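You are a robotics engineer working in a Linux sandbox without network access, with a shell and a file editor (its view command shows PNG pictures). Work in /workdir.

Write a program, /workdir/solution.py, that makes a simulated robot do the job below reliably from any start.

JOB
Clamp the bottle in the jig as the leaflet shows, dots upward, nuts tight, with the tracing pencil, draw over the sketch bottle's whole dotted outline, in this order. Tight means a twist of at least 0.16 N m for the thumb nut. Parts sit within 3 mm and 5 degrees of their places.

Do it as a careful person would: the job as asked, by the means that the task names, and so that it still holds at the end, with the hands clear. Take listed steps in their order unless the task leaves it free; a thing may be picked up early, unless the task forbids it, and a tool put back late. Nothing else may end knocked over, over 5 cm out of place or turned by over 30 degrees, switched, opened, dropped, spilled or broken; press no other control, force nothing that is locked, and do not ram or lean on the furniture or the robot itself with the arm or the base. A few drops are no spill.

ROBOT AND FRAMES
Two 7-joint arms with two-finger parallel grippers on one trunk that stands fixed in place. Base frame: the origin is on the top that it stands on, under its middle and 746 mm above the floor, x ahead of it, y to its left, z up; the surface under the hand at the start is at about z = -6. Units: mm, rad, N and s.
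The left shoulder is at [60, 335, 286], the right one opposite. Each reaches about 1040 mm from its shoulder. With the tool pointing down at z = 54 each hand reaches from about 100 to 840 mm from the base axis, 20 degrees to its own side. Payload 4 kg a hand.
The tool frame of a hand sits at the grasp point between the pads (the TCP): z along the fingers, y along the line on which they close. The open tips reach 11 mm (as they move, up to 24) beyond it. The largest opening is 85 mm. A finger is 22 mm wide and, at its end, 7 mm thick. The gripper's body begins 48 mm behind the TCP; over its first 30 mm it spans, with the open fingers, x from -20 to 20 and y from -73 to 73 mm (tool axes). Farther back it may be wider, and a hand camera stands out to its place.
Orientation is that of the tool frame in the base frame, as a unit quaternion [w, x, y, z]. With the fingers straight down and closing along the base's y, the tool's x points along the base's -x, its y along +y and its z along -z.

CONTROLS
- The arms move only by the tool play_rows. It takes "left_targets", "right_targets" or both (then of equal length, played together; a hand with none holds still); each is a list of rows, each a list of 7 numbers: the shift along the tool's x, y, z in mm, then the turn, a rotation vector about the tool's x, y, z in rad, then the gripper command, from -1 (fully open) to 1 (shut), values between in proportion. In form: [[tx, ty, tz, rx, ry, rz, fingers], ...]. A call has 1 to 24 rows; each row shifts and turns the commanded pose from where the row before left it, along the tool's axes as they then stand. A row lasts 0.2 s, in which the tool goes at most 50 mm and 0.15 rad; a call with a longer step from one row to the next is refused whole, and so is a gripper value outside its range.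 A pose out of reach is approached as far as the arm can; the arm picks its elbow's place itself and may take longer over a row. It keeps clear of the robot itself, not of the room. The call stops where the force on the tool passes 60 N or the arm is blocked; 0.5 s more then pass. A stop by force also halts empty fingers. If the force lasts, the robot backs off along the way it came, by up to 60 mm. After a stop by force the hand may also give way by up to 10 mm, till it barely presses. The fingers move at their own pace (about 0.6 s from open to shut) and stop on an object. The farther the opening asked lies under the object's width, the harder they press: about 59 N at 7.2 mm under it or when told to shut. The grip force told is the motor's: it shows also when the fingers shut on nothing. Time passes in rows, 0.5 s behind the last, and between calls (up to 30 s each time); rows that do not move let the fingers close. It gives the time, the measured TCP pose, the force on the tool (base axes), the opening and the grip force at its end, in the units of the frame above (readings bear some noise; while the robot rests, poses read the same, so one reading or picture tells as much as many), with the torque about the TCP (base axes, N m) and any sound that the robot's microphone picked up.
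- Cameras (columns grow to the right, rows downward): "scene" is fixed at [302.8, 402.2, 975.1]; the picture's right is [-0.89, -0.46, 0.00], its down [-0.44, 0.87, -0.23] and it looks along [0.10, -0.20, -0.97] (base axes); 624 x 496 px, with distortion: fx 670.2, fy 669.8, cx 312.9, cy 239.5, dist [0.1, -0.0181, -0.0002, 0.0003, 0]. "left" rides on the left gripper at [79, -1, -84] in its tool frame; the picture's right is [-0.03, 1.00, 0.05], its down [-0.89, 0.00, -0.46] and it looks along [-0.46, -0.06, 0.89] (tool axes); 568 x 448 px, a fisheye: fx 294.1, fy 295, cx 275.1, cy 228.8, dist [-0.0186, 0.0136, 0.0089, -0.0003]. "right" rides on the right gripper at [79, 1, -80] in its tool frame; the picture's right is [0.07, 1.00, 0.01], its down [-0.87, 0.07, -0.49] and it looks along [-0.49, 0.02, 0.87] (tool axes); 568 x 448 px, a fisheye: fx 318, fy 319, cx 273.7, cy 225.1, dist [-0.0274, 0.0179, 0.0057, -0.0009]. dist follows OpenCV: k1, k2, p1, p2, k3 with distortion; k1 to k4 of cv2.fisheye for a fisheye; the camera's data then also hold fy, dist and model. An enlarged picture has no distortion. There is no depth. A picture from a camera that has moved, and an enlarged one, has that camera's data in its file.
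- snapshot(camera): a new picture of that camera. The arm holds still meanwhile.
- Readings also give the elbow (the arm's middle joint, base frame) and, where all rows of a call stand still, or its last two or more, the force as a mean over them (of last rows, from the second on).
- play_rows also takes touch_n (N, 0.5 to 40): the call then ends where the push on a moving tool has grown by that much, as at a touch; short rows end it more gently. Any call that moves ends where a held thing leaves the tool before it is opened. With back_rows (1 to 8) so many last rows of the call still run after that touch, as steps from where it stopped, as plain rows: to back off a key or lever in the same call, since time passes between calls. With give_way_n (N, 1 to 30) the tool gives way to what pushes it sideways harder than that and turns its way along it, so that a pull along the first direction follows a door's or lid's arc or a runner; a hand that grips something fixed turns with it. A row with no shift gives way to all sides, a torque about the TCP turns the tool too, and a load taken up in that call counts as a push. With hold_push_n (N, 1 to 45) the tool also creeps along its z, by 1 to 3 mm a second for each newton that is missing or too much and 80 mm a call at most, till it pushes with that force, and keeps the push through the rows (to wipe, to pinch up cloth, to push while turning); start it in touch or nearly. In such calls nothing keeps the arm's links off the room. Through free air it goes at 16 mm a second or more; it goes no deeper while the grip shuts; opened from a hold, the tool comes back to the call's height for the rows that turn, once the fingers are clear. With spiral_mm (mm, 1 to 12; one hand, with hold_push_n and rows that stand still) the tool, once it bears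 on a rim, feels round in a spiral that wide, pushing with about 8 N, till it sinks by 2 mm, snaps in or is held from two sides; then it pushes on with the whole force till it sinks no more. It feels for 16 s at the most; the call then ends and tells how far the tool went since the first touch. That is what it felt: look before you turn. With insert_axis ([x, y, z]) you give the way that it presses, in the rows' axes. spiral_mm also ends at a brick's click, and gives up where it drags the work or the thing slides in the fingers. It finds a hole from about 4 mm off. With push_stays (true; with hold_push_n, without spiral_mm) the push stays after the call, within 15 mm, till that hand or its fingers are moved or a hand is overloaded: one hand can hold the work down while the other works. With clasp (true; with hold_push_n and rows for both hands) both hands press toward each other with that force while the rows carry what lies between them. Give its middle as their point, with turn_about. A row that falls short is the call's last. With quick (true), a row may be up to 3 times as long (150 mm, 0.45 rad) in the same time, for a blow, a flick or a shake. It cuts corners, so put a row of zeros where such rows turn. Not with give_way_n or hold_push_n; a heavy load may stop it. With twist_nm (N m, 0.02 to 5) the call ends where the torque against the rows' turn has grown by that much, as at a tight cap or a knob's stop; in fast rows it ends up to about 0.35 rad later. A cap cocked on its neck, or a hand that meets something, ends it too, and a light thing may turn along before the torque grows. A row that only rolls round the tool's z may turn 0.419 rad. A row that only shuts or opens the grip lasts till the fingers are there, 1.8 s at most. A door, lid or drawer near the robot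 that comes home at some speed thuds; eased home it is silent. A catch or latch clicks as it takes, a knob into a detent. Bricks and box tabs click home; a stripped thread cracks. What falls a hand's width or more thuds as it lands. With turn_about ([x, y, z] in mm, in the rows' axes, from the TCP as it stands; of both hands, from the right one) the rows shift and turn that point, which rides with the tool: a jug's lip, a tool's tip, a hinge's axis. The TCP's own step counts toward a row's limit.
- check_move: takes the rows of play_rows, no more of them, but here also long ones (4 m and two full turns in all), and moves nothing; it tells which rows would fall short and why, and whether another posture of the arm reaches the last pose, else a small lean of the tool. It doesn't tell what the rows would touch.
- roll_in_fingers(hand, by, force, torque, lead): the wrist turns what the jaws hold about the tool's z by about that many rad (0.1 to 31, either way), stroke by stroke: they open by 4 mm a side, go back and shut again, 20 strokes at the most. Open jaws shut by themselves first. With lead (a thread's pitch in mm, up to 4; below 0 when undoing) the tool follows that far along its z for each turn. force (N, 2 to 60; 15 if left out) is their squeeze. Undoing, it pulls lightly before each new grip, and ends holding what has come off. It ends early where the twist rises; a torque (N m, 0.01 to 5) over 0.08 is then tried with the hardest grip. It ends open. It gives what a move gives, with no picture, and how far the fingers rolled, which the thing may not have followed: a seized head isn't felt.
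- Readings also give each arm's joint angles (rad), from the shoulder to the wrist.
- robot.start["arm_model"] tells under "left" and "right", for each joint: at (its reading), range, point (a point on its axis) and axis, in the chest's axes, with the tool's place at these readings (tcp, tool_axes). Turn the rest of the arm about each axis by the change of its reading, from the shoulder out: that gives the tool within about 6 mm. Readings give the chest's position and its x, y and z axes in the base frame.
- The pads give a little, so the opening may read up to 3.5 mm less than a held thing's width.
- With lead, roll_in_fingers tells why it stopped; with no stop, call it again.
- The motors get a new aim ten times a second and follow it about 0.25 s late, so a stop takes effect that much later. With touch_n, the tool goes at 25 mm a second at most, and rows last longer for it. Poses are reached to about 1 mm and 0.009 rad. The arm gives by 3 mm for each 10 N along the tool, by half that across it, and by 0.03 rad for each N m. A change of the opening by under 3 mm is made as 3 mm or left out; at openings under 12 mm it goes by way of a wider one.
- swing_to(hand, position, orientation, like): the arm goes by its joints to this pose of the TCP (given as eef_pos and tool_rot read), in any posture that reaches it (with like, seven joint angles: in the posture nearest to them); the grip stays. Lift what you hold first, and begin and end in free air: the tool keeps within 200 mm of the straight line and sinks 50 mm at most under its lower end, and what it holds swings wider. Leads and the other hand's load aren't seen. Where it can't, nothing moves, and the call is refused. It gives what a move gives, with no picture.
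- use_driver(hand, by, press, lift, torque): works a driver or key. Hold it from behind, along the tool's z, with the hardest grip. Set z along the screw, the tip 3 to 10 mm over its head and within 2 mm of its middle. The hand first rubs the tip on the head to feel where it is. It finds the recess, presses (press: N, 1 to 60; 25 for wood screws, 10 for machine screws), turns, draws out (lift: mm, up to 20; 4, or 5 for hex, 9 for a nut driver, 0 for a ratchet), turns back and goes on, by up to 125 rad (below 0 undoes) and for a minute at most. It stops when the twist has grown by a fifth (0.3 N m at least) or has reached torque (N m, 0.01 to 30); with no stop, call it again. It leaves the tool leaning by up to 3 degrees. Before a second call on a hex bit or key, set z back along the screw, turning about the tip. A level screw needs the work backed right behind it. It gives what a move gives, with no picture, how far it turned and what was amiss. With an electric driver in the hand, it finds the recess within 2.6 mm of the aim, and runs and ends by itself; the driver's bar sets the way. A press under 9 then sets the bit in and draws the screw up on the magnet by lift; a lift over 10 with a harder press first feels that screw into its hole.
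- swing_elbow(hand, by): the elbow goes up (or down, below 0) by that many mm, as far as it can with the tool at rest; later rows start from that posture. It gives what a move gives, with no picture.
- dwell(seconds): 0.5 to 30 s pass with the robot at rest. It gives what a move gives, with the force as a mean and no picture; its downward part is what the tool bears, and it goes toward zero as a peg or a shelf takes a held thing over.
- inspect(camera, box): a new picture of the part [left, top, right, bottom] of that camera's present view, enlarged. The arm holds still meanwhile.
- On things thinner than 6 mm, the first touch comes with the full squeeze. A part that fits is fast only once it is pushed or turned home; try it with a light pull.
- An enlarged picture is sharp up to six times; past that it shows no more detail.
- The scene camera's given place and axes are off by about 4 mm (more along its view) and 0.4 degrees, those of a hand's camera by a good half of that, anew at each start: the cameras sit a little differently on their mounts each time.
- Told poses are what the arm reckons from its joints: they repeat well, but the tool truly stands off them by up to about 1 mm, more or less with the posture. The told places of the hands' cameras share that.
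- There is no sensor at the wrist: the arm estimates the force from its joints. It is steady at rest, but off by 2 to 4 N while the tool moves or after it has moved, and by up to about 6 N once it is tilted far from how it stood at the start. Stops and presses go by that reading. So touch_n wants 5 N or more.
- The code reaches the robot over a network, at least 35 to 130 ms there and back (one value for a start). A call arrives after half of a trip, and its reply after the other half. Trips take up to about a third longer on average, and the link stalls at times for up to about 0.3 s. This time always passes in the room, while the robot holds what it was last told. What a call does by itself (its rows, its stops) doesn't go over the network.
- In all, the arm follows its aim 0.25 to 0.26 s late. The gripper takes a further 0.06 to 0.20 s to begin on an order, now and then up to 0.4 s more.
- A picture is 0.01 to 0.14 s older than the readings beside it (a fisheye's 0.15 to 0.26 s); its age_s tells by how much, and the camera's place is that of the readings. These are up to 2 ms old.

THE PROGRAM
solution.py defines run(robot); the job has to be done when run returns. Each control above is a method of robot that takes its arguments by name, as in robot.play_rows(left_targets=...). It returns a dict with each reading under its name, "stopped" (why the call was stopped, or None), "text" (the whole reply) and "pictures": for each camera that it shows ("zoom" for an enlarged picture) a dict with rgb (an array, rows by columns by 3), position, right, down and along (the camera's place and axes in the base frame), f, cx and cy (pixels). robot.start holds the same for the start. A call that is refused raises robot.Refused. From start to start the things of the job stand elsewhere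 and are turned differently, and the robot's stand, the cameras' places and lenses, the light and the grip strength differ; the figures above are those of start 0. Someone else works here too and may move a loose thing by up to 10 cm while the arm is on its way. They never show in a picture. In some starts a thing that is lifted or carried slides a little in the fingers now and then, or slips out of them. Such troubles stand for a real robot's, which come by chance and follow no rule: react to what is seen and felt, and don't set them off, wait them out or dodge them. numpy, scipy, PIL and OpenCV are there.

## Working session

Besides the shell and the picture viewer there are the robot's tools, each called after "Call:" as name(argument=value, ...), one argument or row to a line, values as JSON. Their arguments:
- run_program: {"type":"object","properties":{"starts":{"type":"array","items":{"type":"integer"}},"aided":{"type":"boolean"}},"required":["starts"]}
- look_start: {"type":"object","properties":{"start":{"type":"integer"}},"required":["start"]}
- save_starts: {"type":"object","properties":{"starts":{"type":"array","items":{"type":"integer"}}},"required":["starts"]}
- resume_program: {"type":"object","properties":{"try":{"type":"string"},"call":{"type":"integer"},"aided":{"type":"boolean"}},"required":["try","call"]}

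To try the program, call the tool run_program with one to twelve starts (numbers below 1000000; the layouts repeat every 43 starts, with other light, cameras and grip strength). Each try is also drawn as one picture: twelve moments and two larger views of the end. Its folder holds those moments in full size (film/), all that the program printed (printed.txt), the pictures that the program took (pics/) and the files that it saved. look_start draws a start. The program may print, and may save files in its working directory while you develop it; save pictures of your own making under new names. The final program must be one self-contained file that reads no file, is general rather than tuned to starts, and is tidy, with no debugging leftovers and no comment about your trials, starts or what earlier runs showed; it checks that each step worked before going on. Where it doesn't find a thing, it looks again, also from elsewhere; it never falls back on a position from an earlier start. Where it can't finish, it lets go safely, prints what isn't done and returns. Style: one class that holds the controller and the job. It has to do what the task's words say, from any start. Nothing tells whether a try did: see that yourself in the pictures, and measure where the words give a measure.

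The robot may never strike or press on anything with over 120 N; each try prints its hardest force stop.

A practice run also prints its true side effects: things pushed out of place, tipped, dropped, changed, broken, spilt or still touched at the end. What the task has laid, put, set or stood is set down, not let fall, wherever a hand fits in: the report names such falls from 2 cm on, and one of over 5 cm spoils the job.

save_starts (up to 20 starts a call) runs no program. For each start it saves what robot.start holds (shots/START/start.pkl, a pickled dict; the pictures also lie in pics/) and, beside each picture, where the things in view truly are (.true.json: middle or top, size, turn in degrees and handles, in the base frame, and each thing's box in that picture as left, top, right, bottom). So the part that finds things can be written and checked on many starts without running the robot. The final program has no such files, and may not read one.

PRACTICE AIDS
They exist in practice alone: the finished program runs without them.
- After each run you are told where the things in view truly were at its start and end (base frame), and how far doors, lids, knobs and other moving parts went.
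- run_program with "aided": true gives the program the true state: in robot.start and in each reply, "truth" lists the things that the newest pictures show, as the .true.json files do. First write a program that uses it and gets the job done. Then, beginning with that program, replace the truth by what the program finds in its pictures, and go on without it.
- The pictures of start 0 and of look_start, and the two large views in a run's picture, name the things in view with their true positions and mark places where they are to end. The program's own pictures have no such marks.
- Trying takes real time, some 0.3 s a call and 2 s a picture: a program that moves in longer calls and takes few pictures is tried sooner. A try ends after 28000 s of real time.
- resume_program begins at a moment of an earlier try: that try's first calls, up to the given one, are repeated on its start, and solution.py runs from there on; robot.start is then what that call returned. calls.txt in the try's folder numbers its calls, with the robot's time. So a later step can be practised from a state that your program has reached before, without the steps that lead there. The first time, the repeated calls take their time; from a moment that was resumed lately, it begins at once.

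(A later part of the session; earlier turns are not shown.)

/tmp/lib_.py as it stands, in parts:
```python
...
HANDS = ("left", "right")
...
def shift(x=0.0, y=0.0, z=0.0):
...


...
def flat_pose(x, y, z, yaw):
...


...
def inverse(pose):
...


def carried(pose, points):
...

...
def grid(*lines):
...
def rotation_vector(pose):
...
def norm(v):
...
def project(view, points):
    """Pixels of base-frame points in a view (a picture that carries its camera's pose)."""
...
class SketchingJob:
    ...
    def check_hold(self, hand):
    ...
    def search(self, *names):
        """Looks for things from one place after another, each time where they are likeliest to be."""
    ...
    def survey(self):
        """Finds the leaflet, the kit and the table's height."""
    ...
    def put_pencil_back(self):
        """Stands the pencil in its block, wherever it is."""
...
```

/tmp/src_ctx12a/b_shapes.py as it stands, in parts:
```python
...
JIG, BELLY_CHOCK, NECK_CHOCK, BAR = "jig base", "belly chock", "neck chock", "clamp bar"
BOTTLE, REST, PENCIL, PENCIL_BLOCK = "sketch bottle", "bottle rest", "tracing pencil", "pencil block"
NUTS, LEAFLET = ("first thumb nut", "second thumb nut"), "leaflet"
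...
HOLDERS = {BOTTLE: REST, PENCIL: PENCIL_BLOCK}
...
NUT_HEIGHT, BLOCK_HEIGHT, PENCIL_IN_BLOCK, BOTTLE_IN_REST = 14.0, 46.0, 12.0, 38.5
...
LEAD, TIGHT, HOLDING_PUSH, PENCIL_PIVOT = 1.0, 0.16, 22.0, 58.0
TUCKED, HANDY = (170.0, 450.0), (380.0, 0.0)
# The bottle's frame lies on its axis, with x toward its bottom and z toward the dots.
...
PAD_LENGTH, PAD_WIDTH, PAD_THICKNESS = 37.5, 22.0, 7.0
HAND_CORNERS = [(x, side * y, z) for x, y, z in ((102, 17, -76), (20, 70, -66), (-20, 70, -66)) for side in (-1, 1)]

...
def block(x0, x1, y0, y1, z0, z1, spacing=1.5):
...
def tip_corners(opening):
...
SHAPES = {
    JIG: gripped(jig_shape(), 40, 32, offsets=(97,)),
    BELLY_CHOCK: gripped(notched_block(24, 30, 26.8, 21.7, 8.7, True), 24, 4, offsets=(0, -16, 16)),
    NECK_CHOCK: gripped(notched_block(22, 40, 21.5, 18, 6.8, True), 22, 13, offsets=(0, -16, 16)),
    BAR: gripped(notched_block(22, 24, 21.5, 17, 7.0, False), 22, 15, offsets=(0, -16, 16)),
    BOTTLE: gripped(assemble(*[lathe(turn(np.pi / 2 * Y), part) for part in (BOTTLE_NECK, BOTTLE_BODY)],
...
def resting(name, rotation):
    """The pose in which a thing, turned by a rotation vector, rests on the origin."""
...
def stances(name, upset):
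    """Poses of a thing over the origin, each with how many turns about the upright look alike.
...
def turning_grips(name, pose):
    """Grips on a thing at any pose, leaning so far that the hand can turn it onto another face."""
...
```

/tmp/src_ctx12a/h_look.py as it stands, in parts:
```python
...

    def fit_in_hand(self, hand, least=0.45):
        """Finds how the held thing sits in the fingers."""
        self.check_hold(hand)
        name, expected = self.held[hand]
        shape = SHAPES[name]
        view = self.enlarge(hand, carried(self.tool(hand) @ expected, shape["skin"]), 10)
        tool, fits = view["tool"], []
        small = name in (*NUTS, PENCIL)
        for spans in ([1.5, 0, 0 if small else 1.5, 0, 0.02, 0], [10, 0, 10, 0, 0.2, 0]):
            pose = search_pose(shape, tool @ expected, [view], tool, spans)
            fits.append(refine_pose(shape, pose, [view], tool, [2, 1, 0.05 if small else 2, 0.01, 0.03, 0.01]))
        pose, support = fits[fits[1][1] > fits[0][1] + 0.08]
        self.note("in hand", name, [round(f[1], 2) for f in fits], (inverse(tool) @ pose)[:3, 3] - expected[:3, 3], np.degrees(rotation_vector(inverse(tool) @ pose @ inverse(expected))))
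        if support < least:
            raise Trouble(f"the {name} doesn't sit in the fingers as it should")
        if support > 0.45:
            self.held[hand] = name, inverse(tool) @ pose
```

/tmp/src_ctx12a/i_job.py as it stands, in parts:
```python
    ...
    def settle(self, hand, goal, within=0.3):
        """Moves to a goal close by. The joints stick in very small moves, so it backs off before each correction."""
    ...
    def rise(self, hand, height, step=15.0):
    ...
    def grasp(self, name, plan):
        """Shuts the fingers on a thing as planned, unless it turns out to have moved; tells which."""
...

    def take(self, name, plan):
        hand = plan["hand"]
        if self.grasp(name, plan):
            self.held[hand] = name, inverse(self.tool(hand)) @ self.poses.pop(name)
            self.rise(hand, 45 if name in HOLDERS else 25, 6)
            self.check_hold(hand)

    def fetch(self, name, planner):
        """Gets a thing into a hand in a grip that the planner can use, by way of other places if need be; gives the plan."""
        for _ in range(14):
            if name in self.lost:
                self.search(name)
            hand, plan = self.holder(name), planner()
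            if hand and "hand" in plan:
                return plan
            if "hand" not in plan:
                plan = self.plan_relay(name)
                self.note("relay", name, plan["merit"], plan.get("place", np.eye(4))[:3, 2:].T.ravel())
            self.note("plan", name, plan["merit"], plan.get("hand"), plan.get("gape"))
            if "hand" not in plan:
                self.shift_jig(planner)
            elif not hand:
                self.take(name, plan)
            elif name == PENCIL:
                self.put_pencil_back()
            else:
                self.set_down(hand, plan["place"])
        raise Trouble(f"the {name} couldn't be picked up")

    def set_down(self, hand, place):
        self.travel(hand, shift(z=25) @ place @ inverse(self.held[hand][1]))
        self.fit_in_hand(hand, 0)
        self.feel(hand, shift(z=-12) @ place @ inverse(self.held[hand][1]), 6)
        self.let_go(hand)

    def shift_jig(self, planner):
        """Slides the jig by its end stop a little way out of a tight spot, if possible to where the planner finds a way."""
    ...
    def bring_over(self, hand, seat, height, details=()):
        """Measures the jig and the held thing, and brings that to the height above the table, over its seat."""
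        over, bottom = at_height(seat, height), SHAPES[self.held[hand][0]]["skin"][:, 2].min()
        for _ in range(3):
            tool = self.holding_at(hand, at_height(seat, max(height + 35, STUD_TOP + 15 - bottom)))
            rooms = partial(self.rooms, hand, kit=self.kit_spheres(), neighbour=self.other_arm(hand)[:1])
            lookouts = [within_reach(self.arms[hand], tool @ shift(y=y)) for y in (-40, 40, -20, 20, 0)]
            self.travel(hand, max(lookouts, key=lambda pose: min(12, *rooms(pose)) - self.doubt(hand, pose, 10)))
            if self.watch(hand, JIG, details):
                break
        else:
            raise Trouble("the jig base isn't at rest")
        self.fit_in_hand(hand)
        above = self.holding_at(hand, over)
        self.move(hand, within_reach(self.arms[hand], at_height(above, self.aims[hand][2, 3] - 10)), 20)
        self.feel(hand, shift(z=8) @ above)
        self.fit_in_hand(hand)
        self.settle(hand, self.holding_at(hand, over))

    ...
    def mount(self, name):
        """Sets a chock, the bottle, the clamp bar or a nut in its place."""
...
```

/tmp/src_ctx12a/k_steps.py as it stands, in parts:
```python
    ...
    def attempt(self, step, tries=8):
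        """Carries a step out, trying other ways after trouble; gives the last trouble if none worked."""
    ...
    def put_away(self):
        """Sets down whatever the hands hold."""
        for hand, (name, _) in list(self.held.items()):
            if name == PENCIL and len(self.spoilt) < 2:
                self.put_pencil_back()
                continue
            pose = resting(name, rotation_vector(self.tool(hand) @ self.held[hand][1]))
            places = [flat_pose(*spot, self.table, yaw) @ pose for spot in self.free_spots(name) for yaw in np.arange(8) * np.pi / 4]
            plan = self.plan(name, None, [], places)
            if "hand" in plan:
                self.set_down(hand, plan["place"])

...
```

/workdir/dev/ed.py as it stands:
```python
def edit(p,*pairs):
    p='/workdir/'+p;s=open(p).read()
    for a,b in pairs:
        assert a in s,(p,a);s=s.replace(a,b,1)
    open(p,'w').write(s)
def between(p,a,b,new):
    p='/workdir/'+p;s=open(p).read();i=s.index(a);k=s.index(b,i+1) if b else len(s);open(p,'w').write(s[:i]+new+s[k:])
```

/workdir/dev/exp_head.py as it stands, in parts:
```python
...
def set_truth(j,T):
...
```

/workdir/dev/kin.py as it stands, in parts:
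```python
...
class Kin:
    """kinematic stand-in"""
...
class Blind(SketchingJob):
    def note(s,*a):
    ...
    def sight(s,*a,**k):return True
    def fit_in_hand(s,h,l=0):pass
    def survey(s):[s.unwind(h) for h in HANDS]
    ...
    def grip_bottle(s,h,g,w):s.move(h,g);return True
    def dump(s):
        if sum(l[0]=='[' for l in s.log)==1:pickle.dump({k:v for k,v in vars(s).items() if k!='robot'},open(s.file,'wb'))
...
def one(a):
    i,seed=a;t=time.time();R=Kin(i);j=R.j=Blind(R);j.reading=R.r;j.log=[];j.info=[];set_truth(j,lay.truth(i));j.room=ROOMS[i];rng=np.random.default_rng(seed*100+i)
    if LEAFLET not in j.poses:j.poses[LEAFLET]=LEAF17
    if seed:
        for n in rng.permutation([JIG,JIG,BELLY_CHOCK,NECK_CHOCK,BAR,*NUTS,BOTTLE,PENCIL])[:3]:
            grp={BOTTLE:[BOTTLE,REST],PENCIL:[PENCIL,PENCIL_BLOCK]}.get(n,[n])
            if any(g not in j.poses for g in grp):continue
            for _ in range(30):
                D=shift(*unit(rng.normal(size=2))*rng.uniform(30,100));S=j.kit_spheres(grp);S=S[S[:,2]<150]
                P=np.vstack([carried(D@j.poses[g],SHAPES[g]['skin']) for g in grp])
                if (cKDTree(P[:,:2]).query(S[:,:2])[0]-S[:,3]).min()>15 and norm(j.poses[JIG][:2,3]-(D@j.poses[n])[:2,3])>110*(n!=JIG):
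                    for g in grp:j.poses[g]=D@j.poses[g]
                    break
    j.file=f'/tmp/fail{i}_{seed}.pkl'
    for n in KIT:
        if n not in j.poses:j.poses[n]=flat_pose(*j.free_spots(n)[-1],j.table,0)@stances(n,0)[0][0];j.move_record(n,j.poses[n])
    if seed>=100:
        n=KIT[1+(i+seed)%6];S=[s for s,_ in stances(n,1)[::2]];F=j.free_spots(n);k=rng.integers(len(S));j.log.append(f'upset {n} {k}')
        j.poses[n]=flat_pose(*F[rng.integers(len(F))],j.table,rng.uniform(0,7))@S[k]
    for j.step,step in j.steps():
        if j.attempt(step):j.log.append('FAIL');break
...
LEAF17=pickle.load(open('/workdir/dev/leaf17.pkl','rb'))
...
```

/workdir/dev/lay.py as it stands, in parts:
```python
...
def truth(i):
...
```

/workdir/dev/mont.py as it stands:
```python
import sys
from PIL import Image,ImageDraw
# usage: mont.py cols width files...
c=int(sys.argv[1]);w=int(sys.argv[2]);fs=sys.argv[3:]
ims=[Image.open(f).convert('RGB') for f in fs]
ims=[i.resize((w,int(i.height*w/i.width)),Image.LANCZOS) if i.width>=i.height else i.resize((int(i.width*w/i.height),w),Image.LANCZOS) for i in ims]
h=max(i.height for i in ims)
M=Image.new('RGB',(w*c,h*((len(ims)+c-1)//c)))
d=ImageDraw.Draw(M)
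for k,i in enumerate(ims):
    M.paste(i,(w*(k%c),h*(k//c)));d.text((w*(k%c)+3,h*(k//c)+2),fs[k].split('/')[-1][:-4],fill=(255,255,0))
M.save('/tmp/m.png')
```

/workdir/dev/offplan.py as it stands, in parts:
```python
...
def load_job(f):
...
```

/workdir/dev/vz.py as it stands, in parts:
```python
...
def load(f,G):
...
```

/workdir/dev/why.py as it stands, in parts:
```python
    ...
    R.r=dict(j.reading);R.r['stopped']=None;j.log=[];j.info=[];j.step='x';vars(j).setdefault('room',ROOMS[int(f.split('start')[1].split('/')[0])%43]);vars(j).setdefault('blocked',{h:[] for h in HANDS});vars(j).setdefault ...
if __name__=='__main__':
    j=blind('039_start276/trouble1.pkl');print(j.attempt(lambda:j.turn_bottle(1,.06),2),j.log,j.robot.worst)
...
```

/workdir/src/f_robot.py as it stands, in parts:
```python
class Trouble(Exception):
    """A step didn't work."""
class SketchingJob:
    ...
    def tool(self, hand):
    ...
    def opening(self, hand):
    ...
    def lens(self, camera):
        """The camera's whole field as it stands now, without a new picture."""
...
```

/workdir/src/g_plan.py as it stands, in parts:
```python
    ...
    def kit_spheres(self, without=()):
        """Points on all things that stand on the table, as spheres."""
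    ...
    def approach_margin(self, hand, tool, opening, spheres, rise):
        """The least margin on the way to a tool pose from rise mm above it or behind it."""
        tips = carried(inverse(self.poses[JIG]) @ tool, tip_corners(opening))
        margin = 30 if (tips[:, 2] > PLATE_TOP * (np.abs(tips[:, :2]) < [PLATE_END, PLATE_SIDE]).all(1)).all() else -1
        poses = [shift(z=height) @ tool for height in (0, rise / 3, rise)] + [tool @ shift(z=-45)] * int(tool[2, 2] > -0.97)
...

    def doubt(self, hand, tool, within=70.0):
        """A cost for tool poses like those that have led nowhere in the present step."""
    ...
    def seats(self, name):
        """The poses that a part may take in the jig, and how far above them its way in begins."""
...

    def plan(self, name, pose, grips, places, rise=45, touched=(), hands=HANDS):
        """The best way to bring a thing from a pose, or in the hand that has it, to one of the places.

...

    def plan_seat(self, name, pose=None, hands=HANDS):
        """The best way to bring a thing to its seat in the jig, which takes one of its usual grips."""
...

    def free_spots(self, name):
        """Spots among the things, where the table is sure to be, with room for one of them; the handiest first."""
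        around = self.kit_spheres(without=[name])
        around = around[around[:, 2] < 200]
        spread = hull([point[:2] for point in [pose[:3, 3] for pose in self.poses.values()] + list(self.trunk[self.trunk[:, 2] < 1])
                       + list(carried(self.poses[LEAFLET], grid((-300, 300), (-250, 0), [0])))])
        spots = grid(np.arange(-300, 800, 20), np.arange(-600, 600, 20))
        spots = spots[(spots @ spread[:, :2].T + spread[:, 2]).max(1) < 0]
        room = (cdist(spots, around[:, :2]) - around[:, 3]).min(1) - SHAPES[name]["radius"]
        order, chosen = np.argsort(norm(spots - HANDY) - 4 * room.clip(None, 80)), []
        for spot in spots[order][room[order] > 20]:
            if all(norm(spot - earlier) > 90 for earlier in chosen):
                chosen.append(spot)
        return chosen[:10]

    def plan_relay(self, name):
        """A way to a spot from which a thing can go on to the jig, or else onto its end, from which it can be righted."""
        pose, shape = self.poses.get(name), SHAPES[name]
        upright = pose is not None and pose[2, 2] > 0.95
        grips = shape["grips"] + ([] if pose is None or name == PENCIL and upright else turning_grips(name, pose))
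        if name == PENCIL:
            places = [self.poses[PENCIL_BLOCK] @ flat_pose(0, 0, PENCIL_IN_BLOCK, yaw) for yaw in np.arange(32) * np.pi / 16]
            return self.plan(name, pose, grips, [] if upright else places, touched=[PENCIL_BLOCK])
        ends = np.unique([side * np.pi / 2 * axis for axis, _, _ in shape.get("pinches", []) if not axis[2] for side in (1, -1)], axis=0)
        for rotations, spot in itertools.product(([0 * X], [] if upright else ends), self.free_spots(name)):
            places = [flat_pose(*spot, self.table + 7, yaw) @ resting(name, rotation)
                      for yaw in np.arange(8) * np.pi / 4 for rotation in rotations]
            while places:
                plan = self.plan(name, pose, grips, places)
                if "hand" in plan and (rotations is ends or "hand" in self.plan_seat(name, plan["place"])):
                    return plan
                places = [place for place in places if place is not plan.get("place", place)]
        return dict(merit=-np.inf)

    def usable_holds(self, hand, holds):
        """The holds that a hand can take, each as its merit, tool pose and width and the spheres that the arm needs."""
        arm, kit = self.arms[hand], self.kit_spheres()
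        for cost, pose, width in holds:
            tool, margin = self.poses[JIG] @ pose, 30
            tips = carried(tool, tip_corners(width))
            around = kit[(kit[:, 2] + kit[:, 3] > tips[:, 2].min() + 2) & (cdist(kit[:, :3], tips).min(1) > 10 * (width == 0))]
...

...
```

```bash
cd /workdir/dev; export OMP_NUM_THREADS=1; grep -n "pinches" ../src/b_shapes.py | head -3; sed -n '/def put_pencil_back/,$p;/def draw(self/,/def put_pencil_back/p' ../src/j_draw.py | head -90; grep -n "plan_relay\|self.take(\|self.fetch(" ../src/*.py
```

```text
118:    pinches = [(axis, size, (x, 0, height / 2)) for axis, size in ((Y, width), (Z, height)) for x in (-35, 35)]
119:    return dict(assemble(prism(profile, -width / 2, width / 2, pieces), holes), pinches=pinches)
252:    return dict(shape, pinches=[(axis, shape["width"], height * Z) for axis in circle(0 * Z, 1, 12)[:6, :3]])
    def draw(self):
        """Traces the dotted outline with the pencil, while the other hand keeps the bottle from rolling."""
        self.put_pencil_back()
        dots = self.align_bottle()
        plan = self.fetch(PENCIL, self.plan_pencil)
        hand = plan["hand"]
        self.note("draw", hand, plan["merit"], plan["poses"][0][:3, 2], plan["holds"][0][1][:3, 2], plan["holds"][0][1][:3, 3], plan["holds"][0][2])
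        self.go_to_work(plan, plan["poses"][-1])
        with self.holding(other(hand), plan["holds"]):
            try:
                self.trace_outline(hand, dots)
            except Trouble:
                if hand in self.held:
                    self.rise(hand, 16)
                    self.register(hand, dots)
                raise
            finally:
                self.rise(hand, 15, 8)
                self.move(hand, self.poses[JIG] @ plan["poses"][-1], 10)

    def look_at_tip(self, hand):
        plan = self.plan(PENCIL, None, [], *self.seats(PENCIL), [JIG, *self.fitted])
        if "hand" in plan:
            self.travel(hand, shift(z=35) @ plan["place"] @ plan["grip"])
            self.find_tip(hand, on_bottle(np.array([33.0, 0.0])))

    def put_pencil_back(self):
    def put_pencil_back(self):
        """Stands the pencil in its block, wherever it is."""
        for _ in range(8):
            if PENCIL in self.lost:
                self.search(PENCIL)
            if self.riders(PENCIL):
                return
            hand, plan = self.holder(PENCIL), self.plan_relay(PENCIL)
            if "hand" not in plan:
                break
            if not hand:
                self.take(PENCIL, plan)
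                continue
            seat = inverse(self.poses[PENCIL_BLOCK]) @ plan["place"] @ plan["grip"]
            self.travel(hand, within_reach(self.arms[hand], shift(z=65) @ self.poses[PENCIL_BLOCK] @ seat))
            if self.watch(hand, PENCIL_BLOCK):
                goal = self.poses[PENCIL_BLOCK] @ seat
                self.feel(hand, shift(z=39) @ goal, 6)
                self.settle(hand, shift(z=39) @ goal)
                if self.feel(hand, goal, 6) < 14:
                    self.let_go(hand, 85)
                    self.watch(hand, PENCIL)
                else:
                    self.rise(hand, 45)
                    self.look_at_tip(hand)
        raise Trouble("the pencil doesn't go into its block")
../src/g_plan.py:259:    def plan_relay(self, name):
../src/i_job.py:65:                plan = self.plan_relay(name)
../src/i_job.py:71:                self.take(name, plan)
../src/i_job.py:153:        plan = self.fetch(name, partial(self.plan_seat, name))
../src/j_draw.py:199:        plan = self.fetch(PENCIL, self.plan_pencil)
../src/j_draw.py:228:            hand, plan = self.holder(PENCIL), self.plan_relay(PENCIL)
../src/j_draw.py:232:                self.take(PENCIL, plan)
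```

```bash
cd /workdir/dev; export OMP_NUM_THREADS=1; python3 - <<'E'
from ed import *
between('src/g_plan.py','    def plan(self, name','    def plan_seat(','''    def plan(self, name, pose, grips, places, rise=45, touched=(), hands=HANDS, suits=None):
        """The best way to bring a thing from a pose, or in the hand that has it, to one of the places that suits.

        Touched are the things that it meets there. A plan has a merit, and if there is a way, all else about it.
        """
        holder = self.holder(name) if pose is None else None
        if holder:
            grips = [(0, inverse(self.held[holder][1]), self.opening(holder))]
        hands = [holder] if holder else [hand for hand in hands if hand not in self.held or hand == self.holder(name)]
        around, beside = self.kit_spheres(without=[name, HOLDERS.get(name)]), self.kit_spheres(without=[name, *touched])
        best, suited = dict(merit=-np.inf), lru_cache(maxsize=None)(lambda index: not suits or suits(places[index]))
        for (cost, grip, width), hand in itertools.product(grips, hands):
            cost += 0 if holder else 3 * (hand != self.busy) + self.doubt(hand, pose @ grip)
            if 30 - cost <= best["merit"]:
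                continue
            taking, gape = (30, 0) if holder else max(
                (self.approach_margin(hand, pose @ grip, width + gape, around, 45) * share, gape) for gape, share in ((20, 1), (9, 0.6)))
            for index, place in enumerate(places):
                if taking < 0 or taking - cost <= best["merit"]:
                    break
                placing = self.approach_margin(hand, place @ grip, width + 10, beside, rise)
                merit = min(taking, placing) - 0.1 * (30 - placing) - cost - self.doubt(hand, place @ grip)
                if placing >= 0 and merit > best["merit"] and suited(index):
                    best = dict(merit=merit, hand=hand, grip=grip, width=width, gape=gape, place=place)
        return best

''')
between('src/g_plan.py','    def free_spots(','    def usable_holds(','''    def free_spots(self, name):
        """Spots on the table before the leaflet with room for a thing; the handiest first."""
        around = self.kit_spheres(without=[name])
        around = around[around[:, 2] < 200]
        spots = carried(self.room, grid(np.arange(-340, 460, 20), np.arange(-500, -120, 20), [0]))[:, :2]
        room = (cdist(spots, around[:, :2]) - around[:, 3]).min(1) - SHAPES[name]["radius"]
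        order, chosen = np.argsort(norm(spots - HANDY) - 4 * room.clip(None, 80)), []
        for spot in spots[order][room[order] > 20]:
            if all(norm(spot - earlier) > 90 for earlier in chosen):
                chosen.append(spot)
        return chosen[:12]

    def places_on_table(self, name, spots, rotations):
        """Poses in which a thing, turned by one of the rotation vectors, may be let go on the spots."""
        return [flat_pose(*spot, self.table + LET_GO_HEIGHT, yaw) @ resting(name, rotation)
                for spot in spots for yaw in np.arange(8) * np.pi / 4 for rotation in rotations]

    def plan_relay(self, name):
        """A way to bring a thing as far as it can go: to a spot from which it can go on to the jig, else just upright,
        else onto its end, from which it can be righted, else into the open. The pencil goes to its block."""
        pose, shape = self.poses.get(name), SHAPES[name]
        upright = pose is not None and pose[2, 2] > 0.95
        grips = shape["grips"] + ([] if pose is None or name == PENCIL and upright else turning_grips(name, pose))
        if name == PENCIL:
            places = [self.poses[PENCIL_BLOCK] @ flat_pose(0, 0, PENCIL_IN_BLOCK, yaw) for yaw in np.arange(32) * np.pi / 16]
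            return self.plan(name, pose, grips, [] if upright else places, touched=[PENCIL_BLOCK])

        def goes_on(rotations, place):
            lying = shift(z=-LET_GO_HEIGHT) @ place
            places = self.places_on_table(name, [place[:2, 3]], rotations)
            return "hand" in (self.plan(name, lying, turning_grips(name, lying), places) if places else self.plan_seat(name, lying))

        ends = np.unique([side * np.pi / 2 * axis for axis, _, _ in shape.get("pinches", []) if not axis[2] for side in (1, -1)], axis=0)
        stages = [([0 * X], partial(goes_on, []))]
        if not upright:
            stages += [([0 * X], None), (ends, partial(goes_on, [0 * X]))]
            stages += [] if pose is None else [([rotation_vector(pose)], partial(goes_on, ends))]
        plans = (self.plan(name, pose, grips, self.places_on_table(name, self.free_spots(name), rotations), suits=suits)
                 for rotations, suits in stages)
        return next((plan for plan in plans if "hand" in plan), dict(merit=-np.inf))

''')
edit('src/b_shapes.py',('TUCKED, HANDY = (170.0, 450.0), (380.0, 0.0)','TUCKED, HANDY, LET_GO_HEIGHT = (170.0, 450.0), (380.0, 0.0), 7.0'))
edit('src/g_plan.py',('''        tips = carried(inverse(self.poses[JIG]) @ tool, tip_corners(opening))
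        margin = 30 if''','''        if tool[2, 2] > -0.3:
            return -1
        tips = carried(inverse(self.poses[JIG]) @ tool, tip_corners(opening))
        margin = 30 if'''))
between('src/i_job.py','    def take(self','    def set_down(','''    def take(self, name, plan):
        """Lifts a thing as planned, unless it turns out to have moved; tells which."""
        hand = plan["hand"]
        if self.grasp(name, plan):
            self.held[hand] = name, inverse(self.tool(hand)) @ self.poses.pop(name)
            self.rise(hand, 45 if name in HOLDERS else 25, 6)
            self.check_hold(hand)
        return hand in self.held

    def fetch(self, name, planner):
        """Gets a thing into a hand in a grip that the planner can use, by way of other places if need be; gives the plan."""
        for _ in range(9):
            if name in self.lost:
                self.search(name)
            hand, plan = self.holder(name), planner()
            self.note("plan", name, plan["merit"], plan.get("hand"), plan.get("gape"))
            if "hand" not in plan:
                self.relay(name, planner)
            elif hand:
                return plan
            else:
                self.take(name, plan)
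        raise Trouble(f"the {name} couldn't be picked up")

    def relay(self, name, planner):
        """Moves a thing for which the planner finds no way to a better place, or else moves the jig."""
        hand, plan = self.holder(name), self.plan_relay(name)
        self.note("relay", name, plan["merit"], plan.get("place", np.eye(4))[:3, 2:].T.ravel())
        if "hand" not in plan:
            self.shift_jig(planner)
        elif name == PENCIL:
            self.put_pencil_back()
        elif hand or self.take(name, plan):
            self.set_down(plan["hand"], plan["place"])

''')
edit('src/k_steps.py',('''            pose = resting(name, rotation_vector(self.tool(hand) @ self.held[hand][1]))
            places = [flat_pose(*spot, self.table, yaw) @ pose for spot in self.free_spots(name) for yaw in np.arange(8) * np.pi / 4]
            plan = self.plan(name, None, [], places)
''','''            rotation = rotation_vector(self.tool(hand) @ self.held[hand][1])
            plan = self.plan(name, None, [], self.places_on_table(name, self.free_spots(name), [rotation]))
'''))
E
cat > t_relay.py <<'E'
from why import *
def case(a):
    i,seed=a;t=time.time();R=Kin(i);j=R.j=Blind(R);j.reading=R.r;j.log=[];j.info=[];set_truth(j,lay.truth(i));j.room=ROOMS[i];rng=np.random.default_rng(seed*100+i)
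    j.poses.setdefault(LEAFLET,LEAF17);j.file=f'/tmp/fail{i}_{seed}.pkl';j.step='x';j.survey();j.log=[]
    order=[BELLY_CHOCK,NECK_CHOCK,BOTTLE,BAR,*NUTS];n=[BELLY_CHOCK,NUTS[0],NECK_CHOCK,NUTS[1],BAR][(i+seed)%5]
    for m in order[:order.index(n)]:j.poses[m]=j.seats(m)[0][0];j.fitted.append(m)
    S=[s for s,_ in stances(n,1)[2::2]];k=rng.integers(len(S));K=j.kit_spheres([n]);K=K[K[:,2]<150]
    home=j.poses[n][:2,3] if rng.random()<.7 else j.poses[JIG][:2,3]
    for s in np.linspace(20,120,200):
        P=flat_pose(*home+rng.normal(0,s,2),j.table,rng.uniform(0,7))@S[k]
        if (cKDTree(carried(P,SHAPES[n]['skin'])[:,:2]).query(K[:,:2])[0]-K[:,3]).min()>3 and (abs((inverse(j.poses[JIG])@P)[:2,3])>[115,60]).any():break
    j.poses[n]=P
    def set_down(h,p,f=j.set_down):
        f(h,p);j.poses[n]=shift(z=j.table-carried(j.poses[n],SHAPES[n]['skin'])[:,2].min())@j.poses[n];j.log.append('%s>%s%s'%(h[0],'UE'[int(p[2,2]<.9)],p[:2,3].round().astype(int)))
    j.set_down=set_down
    if j.attempt(lambda:j.mount(n),4):j.log.append('FAIL')
    log=[l.replace('relay '+n,'R') for l in j.log]
    return f'{i}/{seed} {n[:6]} {"EDS"[k]} {P[:2,3].round().astype(int)} cpu {time.time()-t:.0f} w {R.worst[0]} '+' '.join(log[:7]+log[7:][-1:])
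if __name__=='__main__':
    from multiprocessing import Pool
    seed=int(sys.argv[1]);ids=list(map(int,sys.argv[2:]))
    with Pool(2) as p:
        for s in p.imap(case,[(i,seed) for i in ids or range(43)]):print(s,flush=True)
E
timeout 570 python3 t_relay.py 1 > /tmp/rel1.txt 2>&1; cut -c1-230 /tmp/rel1.txt
```

```text
0/1 first  D [534 299] cpu 13 w 37 R 18 r>E[480 166] R 18 l>U[537 381]
1/1 neck c E [ 435 -170] cpu 2 w 41 
2/1 second E [486 197] cpu 6 w 42 R -16 l>E[359  -1] R -6 l>U[340 -96]
3/1 clamp  D [ 399 -287] cpu 12 w 42 R -11 r>E[430 167] R 9 l>U[ 404 -464]
4/1 belly  S [173 -29] cpu 9 w 20 R 18 l>E[ 462 -203] R 4 r>U[253  30]
5/1 first  E [ 316 -268] cpu 7 w 42 R -16 r>E[291 -33] R 21 r>U[278 173]
6/1 neck c D [360 115] cpu 11 w 4 R 18 r>E[457 191] R 18 l>U[ 193 -252]
7/1 second E [313  -7] cpu 4 w 14 R 12 l>U[  86 -139]
8/1 clamp  E [ 210 -113] cpu 6 w 18 R 19 r>U[ 674 -382]
9/1 belly  D [110  69] cpu 8 w 9 R -2 l>E[ 340 -144] R 19 r>U[239 227]
10/1 first  D [426 -99] cpu 12 w 17 R 18 l>E[345 -69] R 9 l>U[ 430 -124]
11/1 neck c D [ 233 -115] cpu 27 w 3 R 18 r>E[ 469 -721]
12/1 second E [369 380] cpu 4 w 42 R -11 l>U[564 237]
13/1 clamp  E [159 240] cpu 8 w 9 R 19 l>E[511 331]
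14/1 belly  E [288 275] cpu 1 w 42 
15/1 first  D [265 126] cpu 24 w 9 R -5 l>E[333 -40] R 16 l>E[  59 -134] R -9 r>U[ 309 -178]
16/1 neck c E [324 -19] cpu 3 w 8 R 18 l>U[617  98]
multiprocessing.pool.RemoteTraceback: 
"""
Traceback (most recent call last):
  File "/tmp/lib_.py", line 2452, in attempt
    step()
    ~~~~^^
  File "/workdir/dev/t_relay.py", line 16, in <lambda>
    if j.attempt(lambda:j.mount(n),4):j.log.append('FAIL')
                        ~~~~~~~^^^
  File "/tmp/lib_.py", line 1999, in mount
    plan = self.fetch(name, partial(self.plan_seat, name))
  File "/tmp/lib_.py", line 1906, in fetch
    self.relay(name, planner)
    ~~~~~~~~~~^^^^^^^^^^^^^^^
  File "/tmp/lib_.py", line 1918, in relay
    self.shift_jig(planner)
    ~~~~~~~~~~~~~~^^^^^^^^^
  File "/tmp/lib_.py", line 1951, in shift_jig
    raise Trouble("there is no room for the hands")
Trouble: there is no room for the hands

During handling of the above exception, another exception occurred:

Traceback (most recent call last):
  File "/workdir/dev/t_relay.py", line 16, in case
    if j.attempt(lambda:j.mount(n),4):j.log.append('FAIL')
       ~~~~~~~~~^^^^^^^^^^^^^^^^^^^^^
  File "/tmp/lib_.py", line 2456, in attempt
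    self.note("TROUBLE", reason)
    ~~~~~~~~~^^^^^^^^^^^^^^^^^^^
  File "/workdir/dev/kin.py", line 40, in note
    if a[0]=='TROUBLE':s.log.append(f'[{s.step[:5]+s.step[-16:]}: {a[1][-24:]}]');s.dump()
                                                                                  ~~~~~~^^
  File "/workdir/dev/kin.py", line 60, in dump
    if sum(l[0]=='[' for l in s.log)==1:pickle.dump({k:v for k,v in vars(s).items() if k!='robot'},open(s.file,'wb'))
                                        ~~~~~~~~~~~^^^^^^^^^^^^^^^^^^^^^^^^^^^^^^^^^^^^^^^^^^^^^^^^^^^^^^^^^^^^^^^^^^
AttributeError: Can't get local object 'case.<locals>.set_down'
"""

The above exception was the direct cause of the following exception:

Traceback (most recent call last):
  File "/workdir/dev/t_relay.py", line 23, in <module>
    for s in p.imap(case,[(i,seed) for i in ids or range(43)]):print(s,flush=True)
             ~~~~~~^^^^^^^^^^^^^^^^^^^^^^^^^^^^^^^^^^^^^^^^^^^
AttributeError: Can't get local object 'case.<locals>.set_down'
```

```bash
cd /workdir/dev; export OMP_NUM_THREADS=1; python3 - <<'E'
from ed import *
between('dev/t_relay.py','    def set_down','    if j.attempt','')
edit('dev/kin.py',('    def dump(s):','''    def set_down(j,h,p):
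        n=j.held[h][0];super().set_down(h,p);j.poses[n]=shift(z=j.table-carried(j.poses[n],SHAPES[n]['skin'])[:,2].min())@j.poses[n];j.log.append('%s>%s%s'%(h[0],'UE'[int(p[2,2]<.9)],p[:2,3].round().astype(int)))
    def dump(s):'''))
E
timeout 570 python3 t_relay.py 1 $(seq 17 42) > /tmp/rel1.txt 2>&1; cut -c1-230 /tmp/rel1.txt | head -40
```

```text
17/1 second E [ 57 -50] cpu 10 w 11 R -inf shift jig base 123 R -inf shift jig base 191 R -inf shift jig base 226 R -inf FAIL
18/1 clamp  D [457 221] cpu 10 w 42 R -6 l>E[496 471] R 21 l>E[502 563]
19/1 belly  D [ 155 -443] cpu 19 w 13 R -3 r>E[ 648 -335] R 21 r>U[ 648 -320]
20/1 first  E [240  48] cpu 5 w 28 R -11 l>U[342 130]
21/1 neck c E [297 170] cpu 2 w 14 
22/1 second D [ 216 -121] cpu 32 w 4 R 18 l>E[ 134 -195] R -14 r>U[287 -75]
23/1 clamp  E [238 302] cpu 3 w 42 
24/1 belly  S [385 -81] cpu 9 w 42 R 18 r>E[ 746 -498] R 5 r>U[ 746 -483]
25/1 first  E [243 -92] cpu 4 w 25 R 3 r>U[411 -70]
26/1 neck c E [ 108 -160] cpu 7 w 15 R 19 l>E[ 330 -224] R 15 r>U[342  75]
27/1 second D [ 229 -133] cpu 30 w 12 R 18 l>E[  31 -168] R -0 r>U[ 462 -184]
28/1 clamp  S [355 110] cpu 7 w 42 R 18 l>E[503 312]
29/1 belly  D [476 -75] cpu 5 w 42 R 19 r>E[ 557 -178]
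30/1 first  D [ 158 -225] cpu 13 w 15 R 18 l>E[337 -63] R 5 l>U[ 402 -130]
31/1 neck c D [324  30] cpu 12 w 14 R 14 l>E[ 334 -172] R 18 r>U[317 252]
32/1 second D [143 -29] cpu 14 w 29 R -3 l>E[379   4] R 21 l>E[ 401 -189] R 1 r>U[334 183]
33/1 clamp  D [ 484 -207] cpu 26 w 42 R 17 l>E[ 502 -176] R 19 r>U[ 735 -357]
34/1 belly  S [ 104 -171] cpu 14 w 11 R 16 l>E[381  -7] R 18 r>E[200 203]
35/1 first  E [ 179 -263] cpu 3 w 31 
36/1 neck c S [220 545] cpu 11 w 29 R 18 l>E[ 372 -155] R 21 l>U[ 372 -135]
37/1 second E [486 340] cpu 5 w 18 R 18 r>U[541 342]
38/1 clamp  D [ 407 -103] cpu 28 w 1 R 16 l>E[ 307 -453]
39/1 belly  D [ 415 -394] cpu 18 w 42 R 15 r>E[ 411 -579]
40/1 first  D [240  53] cpu 18 w -1 R 18 l>E[  58 -178] R -9 r>U[331 -43]
41/1 neck c D [361   8] cpu 7 w 39 R 14 l>E[334 209]
42/1 second E [367  83] cpu 9 w 3 R 18 r>E[314  20]
```

```bash
cd /workdir/dev; cat notes.sh; ./notes.sh 043_start386 | grep -n -B3 -A3 "in hand sketch" | head -30 | cut -c1-200; ls ../runs/043_start386/pics/*.png | wc -l; grep -n "def fit_in_hand\|def view\|def enlarge\|def note\|def keep" -A4 exp_head.py | head -40; for r in ../runs/04[0-3]_*; do ./notes.sh $(basename $r) | grep "in hand sketch" | head -1 | cut -c1-110; done
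```

```text
#!/bin/sh
# notes.sh RUN [exclude-regex] [width]
python3 /workdir/dev/show.py $1 -n | sed 's/  */ /g; s/ # / /; s/\[ /[/g' | grep -v "${2:-zzzz}" | cut -c1-${3:-200}
94-339 sight sketch bottle 0.95 [-0.01 0.01 -0.06] [0. 0. -0.01]
95-372 sight jig base 0.63 [-0.45 -0.28 0.19] [-0. 0. -0.21]
96-374 sight jig base 0.6 [-0.02 -0.02 0. ] [-0. 0. -0.02]
97:375 in hand sketch bottle [0.3, 0.3] [2.13 0.48 0.89] [-0.18 -0.92 -0.32]
98-375 TROUBLE the sketch bottle doesn't sit in the fingers as it should
99-376 saved trouble2.pkl
100-377 STEP fitting the sketch bottle 418
101-380 sight jig base 0.66 [-0.04 0.45 0.04] [0. 0. 0.29]
102-382 sight jig base 0.69 [-0.01 0.02 0.04] [0. 0. 0.01]
103:383 in hand sketch bottle [0.31, 0.36] [1.53 0.62 -1.52] [-0.06 0.2 -0.06]
104-383 TROUBLE the sketch bottle doesn't sit in the fingers as it should
105-384 saved trouble3.pkl
106-386 STEP fitting the sketch bottle 427
107-389 sight jig base 0.67 [-0.08 -0.3 -0.44] [-0. 0. -0.22]
108-391 sight jig base 0.65 [-0. -0.02 -0.02] [-0. 0. 0.]
109:392 in hand sketch bottle [0.33, 0.21] [-1.24 0.6 -0.52] [0.09 1.57 0.22]
110-392 TROUBLE the sketch bottle doesn't sit in the fingers as it should
111-393 saved trouble4.pkl
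112-394 STEP fitting the sketch bottle 435
113-397 sight jig base 0.83 [0.22 -0.03 0.43] [-0. 0. -0.03]
114-399 sight jig base 0.84 [0. -0.01 0.07] [-0. -0. 0.02]
115:400 in hand sketch bottle [0.36, 0.34] [0.94 0.69 -1.07] [-0.04 0.95 -0.02]
116-400 TROUBLE the sketch bottle doesn't sit in the fingers as it should
117:425 in hand sketch bottle [0.55, 0.26] [1.14 0.17 -1.79] [0.17 -0.63 0.36]
118-434 saved end.pkl
82
37:    def note(s,*a):s.robot.note(*a)
38:    def keep_skin(s,skin):
39-        s.nskin=getattr(s,'nskin',0)+1;cv2.imwrite(f'skin{s.nskin}.png',(skin[...,::-1]*200).clip(0,255).astype(np.uint8))
40-class Aided(Noted):
41-    def search(s,name):
42-        s.rest(2);s.robot.snapshot(camera='scene');T=list(s.robot.truth);s.robot.snapshot(camera=s.busy);T+=s.robot.truth
176 in hand sketch bottle [0.96, 0.96] [0.34 0.25 0.06] [-0.01 -0.16 0.03]
185 in hand sketch bottle [0.98, 0.98] [0.61 -0.08 0.54] [0. -0.3 0.11]
201 in hand sketch bottle [0.93, 0.92] [0.08 0.17 0.66] [-0.01 0.29 0.01]
203 in hand sketch bottle [0.92, 0.92] [0.16 -0.47 0.38] [0.02 -0.77 -0.06]
204 in hand sketch bottle [0.94, 0.94] [0.91 0.08 0.71] [-0. -0.41 0.08]
207 in hand sketch bottle [0.89, 0.89] [0.57 0.32 0.6 ] [-0.01 -0.56 0.06]
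173 in hand sketch bottle [0.75, 0.74] [0.54 -0.07 0.65] [0.04 0.53 0.23]
227 in hand sketch bottle [0.78, 0.83] [-3.81 0.04 1.48] [-0. 0.21 0.61]
224 in hand sketch bottle [0.89, 0.89] [-0.64 -0.23 0.27] [0.01 -0.71 -0.04]
167 in hand sketch bottle [0.98, 0.98] [-0.31 -0.11 0.2 ] [0. 0.5 0.15]
204 in hand sketch bottle [0.99, 0.98] [0.1 -0.05 0.43] [0. 0.08 -0.06]
224 in hand sketch bottle [0.96, 0.96] [-0.27 -0.26 0.57] [0.01 0.04 -0.01]
227 in hand sketch bottle [0.88, 0.88] [0.4 0.18 0.28] [-0.01 -0.12 -0.08]
252 in hand sketch bottle [0.97, 0.97] [0.04 0.08 0.67] [-0. 0.17 0.01]
283 in hand sketch bottle [0.88, 0.89] [-0.36 -0.13 -0.25] [-0.02 -0.03 -0.16]
194 in hand sketch bottle [0.92, 0.91] [-0.46 0.51 0.35] [-0.02 -0.09 -0.05]
213 in hand sketch bottle [0.89, 0.9] [-0.43 0.06 -0.35] [0. -0.19 0.02]
190 in hand sketch bottle [0.92, 0.87] [-0.44 0.06 0.26] [-0. -0.39 -0.04]
212 in hand sketch bottle [0.76, 0.88] [-5.48 -0.13 0.61] [0.07 1.05 0.42]
193 in hand sketch bottle [0.94, 0.94] [-0.13 -0.09 0.1 ] [0. 0.19 0.11]
220 in hand sketch bottle [0.97, 0.97] [0.54 0.14 0.64] [0.02 -0.03 -0.07]
222 in hand sketch bottle [0.96, 0.96] [0.94 -0.15 0.92] [0. -0.48 0.09]
200 in hand sketch bottle [0.97, 0.96] [-0.54 -0.34 0.06] [0.01 -0.09 0.05]
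256 in hand sketch bottle [0.11, 0.97] [-5.88 -0.06 1.87] [-0. -2.12 0.15]
360 in hand sketch bottle [0.28, 0.6] [-0.83 0.3 -2.75] [-0.01 -0.65 0.47]
219 in hand sketch bottle [0.91, 0.91] [4.22 0.02 -0.76] [0.04 0.52 0.26]
292 in hand sketch bottle [0.96, 0.96] [1.15 -0.16 0.89] [0.02 -0.32 -0.05]
240 in hand sketch bottle [0.82, 0.81] [0.11 -0.08 -0.53] [0. -1.2 -0.09]
294 in hand sketch bottle [0.99, 0.99] [0.7 0.48 0.59] [-0.02 -0.17 -0.05]
541 in hand sketch bottle [0.91, 0.92] [-0.67 0.04 0.38] [-0.02 -0.18 -0.13]
375 in hand sketch bottle [0.3, 0.3] [2.13 0.48 0.89] [-0.18 -0.92 -0.32]
419 in hand sketch bottle [0.89, 0.89] [-0.38 0.03 0.8 ] [-0. 1.06 -0.06]
321 in hand sketch bottle [0.91, 0.91] [3.09 0.22 5.73] [-0.01 0.47 0.36]
308 in hand sketch bottle [0.87, 0.87] [0.17 0.15 0.04] [0. -0.17 0.06]
```

```bash
cd /workdir/dev; export OMP_NUM_THREADS=1; python3 - <<'E'
from offplan import *
j=load_job('043_start386/trouble2.pkl');h=j.holder(BOTTLE);L=j.lens(h);P=j.tool(h)@j.held[h][1]
for x in(-82,-50,0,50,82):print(x,project(L,carried(P,[(x,0,0),(x,0,15)])).round().ravel())
print(L['rgb'].shape,j.held[h][1].round(2))
import json,glob
for f in sorted(glob.glob('../runs/043_start386/pics/*.json'))[-10:]:
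    v=json.load(open(f));print(f[-14:],round(v['f']),v['cx'],v['cy'],Image.open(f[:-4]+'png').size)
E
python3 mont.py 3 420 $(ls ../runs/043_start386/pics/*.png | tail -8 | sed -n '1p;4p;8p')
```

```text
-82 [257. 109. 223. 168.]
-50 [264. 245. 246. 305.]
0 [271. 337. 261. 377.]
50 [274. 376. 267. 404.]
82 [275. 391. 270. 415.]
(448, 568, 3) [[-0.9  -0.09 -0.43  6.15]
 [-0.    0.98 -0.19 -0.41]
 [ 0.44 -0.17 -0.88  5.3 ]
 [ 0.    0.    0.    1.  ]]
/422_zoom.json 329 412.2 447.2 (568, 568)
/424_zoom.json 329 412.2 447.2 (568, 568)
/425_zoom.json 353 327.5 263.4 (568, 568)
/432_zoom.json 373 115.1 465.4 (568, 568)
/434_zoom.json 373 115.1 465.4 (568, 568)
/435_zoom.json 353 327.5 263.4 (568, 568)
/440_zoom.json 361 316.6 437.7 (568, 568)
/442_zoom.json 361 316.6 437.7 (568, 568)
/443_zoom.json 353 327.5 263.4 (568, 568)
/469_zoom.json 353 327.5 263.4 (568, 568)
```

View /tmp/m.png

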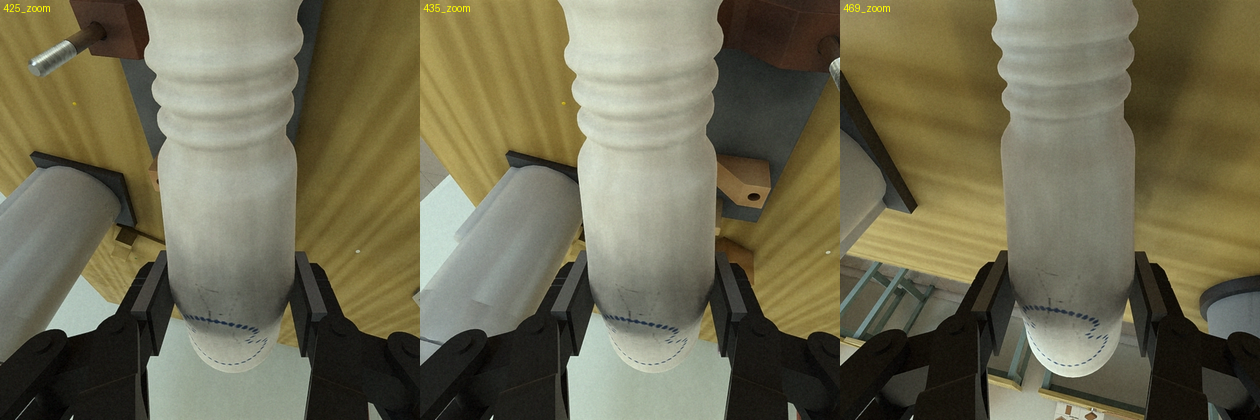

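```bash
cd /workdir/dev; export OMP_NUM_THREADS=1; python3 - <<'E'
from ed import *
edit('src/h_look.py',('''    def fit_in_hand(self, hand, least=0.45):
        """Finds how the held thing sits in the fingers."""''','''    def fit_in_hand(self, hand):
        """Finds how the held thing sits in the fingers, and tells whether it could. After trouble a poorer match will do."""'''),
('''        if support < least:
            raise Trouble(f"the {name} doesn't sit in the fingers as it should")
        if support > 0.45:
            self.held[hand] = name, inverse(tool) @ pose
''','''        seen = support > max(0.25, 0.45 - 0.1 * len(self.spoilt))
        if seen:
            self.held[hand] = name, inverse(tool) @ pose
        return seen

    def confirm_grip(self, hand):
        if not self.fit_in_hand(hand) and len(self.spoilt) < 3:
            raise Trouble(f"the {self.held[hand][0]} doesn't sit in the fingers as it should")
'''))
edit('src/i_job.py',('self.fit_in_hand(hand, 0)','self.fit_in_hand(hand)'),('''        self.fit_in_hand(hand)
        above =''','''        self.confirm_grip(hand)
        above ='''),('''        self.fit_in_hand(hand)
        self.settle(hand, self.holding_at''','''        self.confirm_grip(hand)
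        self.settle(hand, self.holding_at'''))
edit('src/b_shapes.py',('(-20, 70, -66)) for side in (-1, 1)]','(-20, 70, -66), (-62, 21, -86))\n                for side in (-1, 1)]'))
edit('dev/kin.py',('def fit_in_hand(s,h,l=0):pass','def fit_in_hand(s,h,l=0):return True'))
E
grep -n fit_in_hand ../src/*.py; ./notes.sh 043_start375 "sight\|skin\|  try\|identify\|look" 150 | sed -n 1,75p; cat s.sh
```

```text
../src/h_look.py:101:    def fit_in_hand(self, hand):
../src/h_look.py:120:        if not self.fit_in_hand(hand) and len(self.spoilt) < 3:
../src/i_job.py:86:        self.fit_in_hand(hand)
0 STEP finding the kit 0
2 calibrate left 0.9833499404598613
4 calibrate right 0.6704840803857299
7 leaflet 0.7487339377403259 [414. 136. -6.] -90.00000000000001
58 try jig base 0.86 806 [173.13 151.66 -9.78] [0. 0. 1.] pics/069_zoom.png
59 try jig base 0.14 804 [124.84 135.93 -2.65] [0. 0. 1.] pics/070_zoom.png
60 try jig base 0.14 838 [180.65 263.86 -9.45] [0. -0. 1.] pics/071_zoom.png
61 try sketch bottle 0.25 238 [122.92 -165.49 29.82] [0. -0. 1.] pics/072_zoom.png
62 try sketch bottle 0.08 247 [-12.1 141.84 30.94] [0. 0. 1.] pics/073_zoom.png
63 try sketch bottle 0.1 250 [22.04 192.55 29.8 ] [-0. -0. 1.] pics/074_zoom.png
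64 try tracing pencil 0.79 255 [151.27 -45.69 6. ] [0. -0. 1.] pics/075_zoom.png
65 try clamp bar 0.96 309 [53.23 160.15 -11.41] [-0. -0. 1.] pics/076_zoom.png
65 try clamp bar 0.01 295 [41.32 142.35 -9.99] [-0. 0. 1.] pics/076_zoom.png
65 try clamp bar 0.01 309 [71.87 187.6 -10.45] [0. 0. 1.] pics/076_zoom.png
66 try neck chock 0.88 432 [337.58 38.65 -10.52] [0. -0. 1.] pics/077_zoom.png
67 try neck chock 0.34 425 [255.59 291.32 -5.85] [-0. -0. 1.] pics/079_zoom.png
68 try neck chock 0.28 400 [387.65 61.7 -5.81] [0. 0. 1.] pics/080_zoom.png
69 try belly chock 0.88 424 [266.21 300.65 -9.13] [0. 0. 1.] pics/081_zoom.png
70 try belly chock 0.15 275 [174.33 -107.25 -7.18] [-0. -0. 1.] pics/082_zoom.png
70 try belly chock 0.13 418 [257.87 281.76 -7.9 ] [-0. 0. 1.] pics/081_zoom.png
71 try first thumb nut 0.69 152 [315.92 152.15 -6. ] [0. -0. 1.] pics/083_zoom.png
97 try sketch bottle 0.08 291 [85.82 481.24 31.99] [0. -0. 1.] pics/113_zoom.png
98 try sketch bottle 0.03 272 [-67.74 653.8 35.7 ] [-0. -0. 1.] pics/115_zoom.png
99 try sketch bottle 0.02 247 [-80.56 447.42 29.75] [-0. 0. 1.] pics/116_zoom.png
100 try second thumb nut 0.89 151 [285.64 384.33 -6. ] [-0. 0. 1.] pics/117_zoom.png
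146 try sketch bottle 0.95 287 [126.47 -187.89 30.75] [0. -0. 1.] pics/170_zoom.png
147 try sketch bottle 0.11 288 [87.64 -142.7 33.74] [0. 0. 1.] pics/171_zoom.png
147 try sketch bottle 0.14 286 [61.61 -145.15 35.11] [0. 0. 1.] pics/171_zoom.png
170 STEP fitting the belly chock 167
171 saved fit.pkl
171 plan belly chock 27.0 right 20
223 in hand belly chock [0.34, 0.26] [0.74 1.09 -1.2 ] [0.66 0.01 0.38]
223 TROUBLE the belly chock doesn't sit in the fingers as it should
224 saved trouble1.pkl
226 STEP fitting the belly chock 242
244 in hand belly chock [0.52, 0.27] [0.56 0.87 -0.82] [1.13 -0.36 0.75]
247 in hand belly chock [0.95, 0.95] [-0.02 0.48 0.02] [1.01 0.06 -0.93]
250 left 1.0552149747548043 [-1.8 -1.5 4.4]
257 STEP fitting the neck chock 276
257 plan neck chock 20.0 right 20
282 in hand neck chock [0.6, 0.6] [0.93 1.74 -0.79] [-0.17 1.65 0.02]
285 in hand neck chock [0.92, 0.92] [-0.53 0.46 2.48] [0.15 1.05 -0.26]
298 left 0.45192013881383275 [-2.2 -1.5 1.4]
305 STEP fitting the sketch bottle 337
305 plan sketch bottle -3.1825425436939554 right 20
360 in hand sketch bottle [0.28, 0.6] [-0.83 0.3 -2.75] [-0.01 -0.65 0.47]
363 in hand sketch bottle [0.77, 0.77] [0.39 0.35 1.39] [-0.01 -1.3 0.24]
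376 left 3.435776163887425 [-5.5 -4.5 8. ]
385 STEP turning the dots upward 441
394 bottle 27 1.3 -34.7
432 bottle 39 -0.3 -29.3
456 bottle 32 -0.3 -30.7
486 bottle 38 -0.2 -29.4
513 bottle 41 0.0 -25.3
537 bottle 40 -0.2 -28.8
561 bottle 38 -0.3 -29.8
599 bottle 30 -0.1 -31.8
626 bottle 39 0.0 -28.9
664 bottle 44 -0.1 -21.0
688 bottle 44 -0.1 -17.6
726 bottle 44 -0.4 -2.5
726 STEP fitting the clamp bar 822
726 plan clamp bar 5.755744727437673 right 20
804 in hand clamp bar [0.53, 0.96] [1.45 1.07 2.71] [0.12 5.68 0.07]
807 in hand clamp bar [0.96, 0.96] [-0.21 0.01 0.22] [0.02 -0.15 0.03]
819 left 0.12295694820859637 [-3.2 -2. 7.3]
826 STEP fitting the first thumb nut 928
826 plan first thumb nut 30.0 right 20
853 in hand first thumb nut [0.74, 0.58] [1.06 1.03 -0.02] [-0.11 0.8 0.01]
856 in hand first thumb nut [0.73, 0.91] [-4.24 0.49 4.92] [-0.08 -1.58 -0.01]
860 left -2.5022025601786595 [-2.8 -1.1 1.9]
867 nut 0.4072502443772161 [-65.01 37.01 92.04]
867 STEP fitting the second thumb nut 975
867 plan second thumb nut 18.0 right 20
910 in hand second thumb nut [0.85, 0.55] [0.56 1.69 -0.03] [-0.03 1.12 -0.06]
#!/bin/sh
python3 /workdir/dev/show.py "$@" | sed 's/  */ /g; s/ # / /; s/\[ /[/g; s/play_r //; s/seconds=//; s/stopped in row//'
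```

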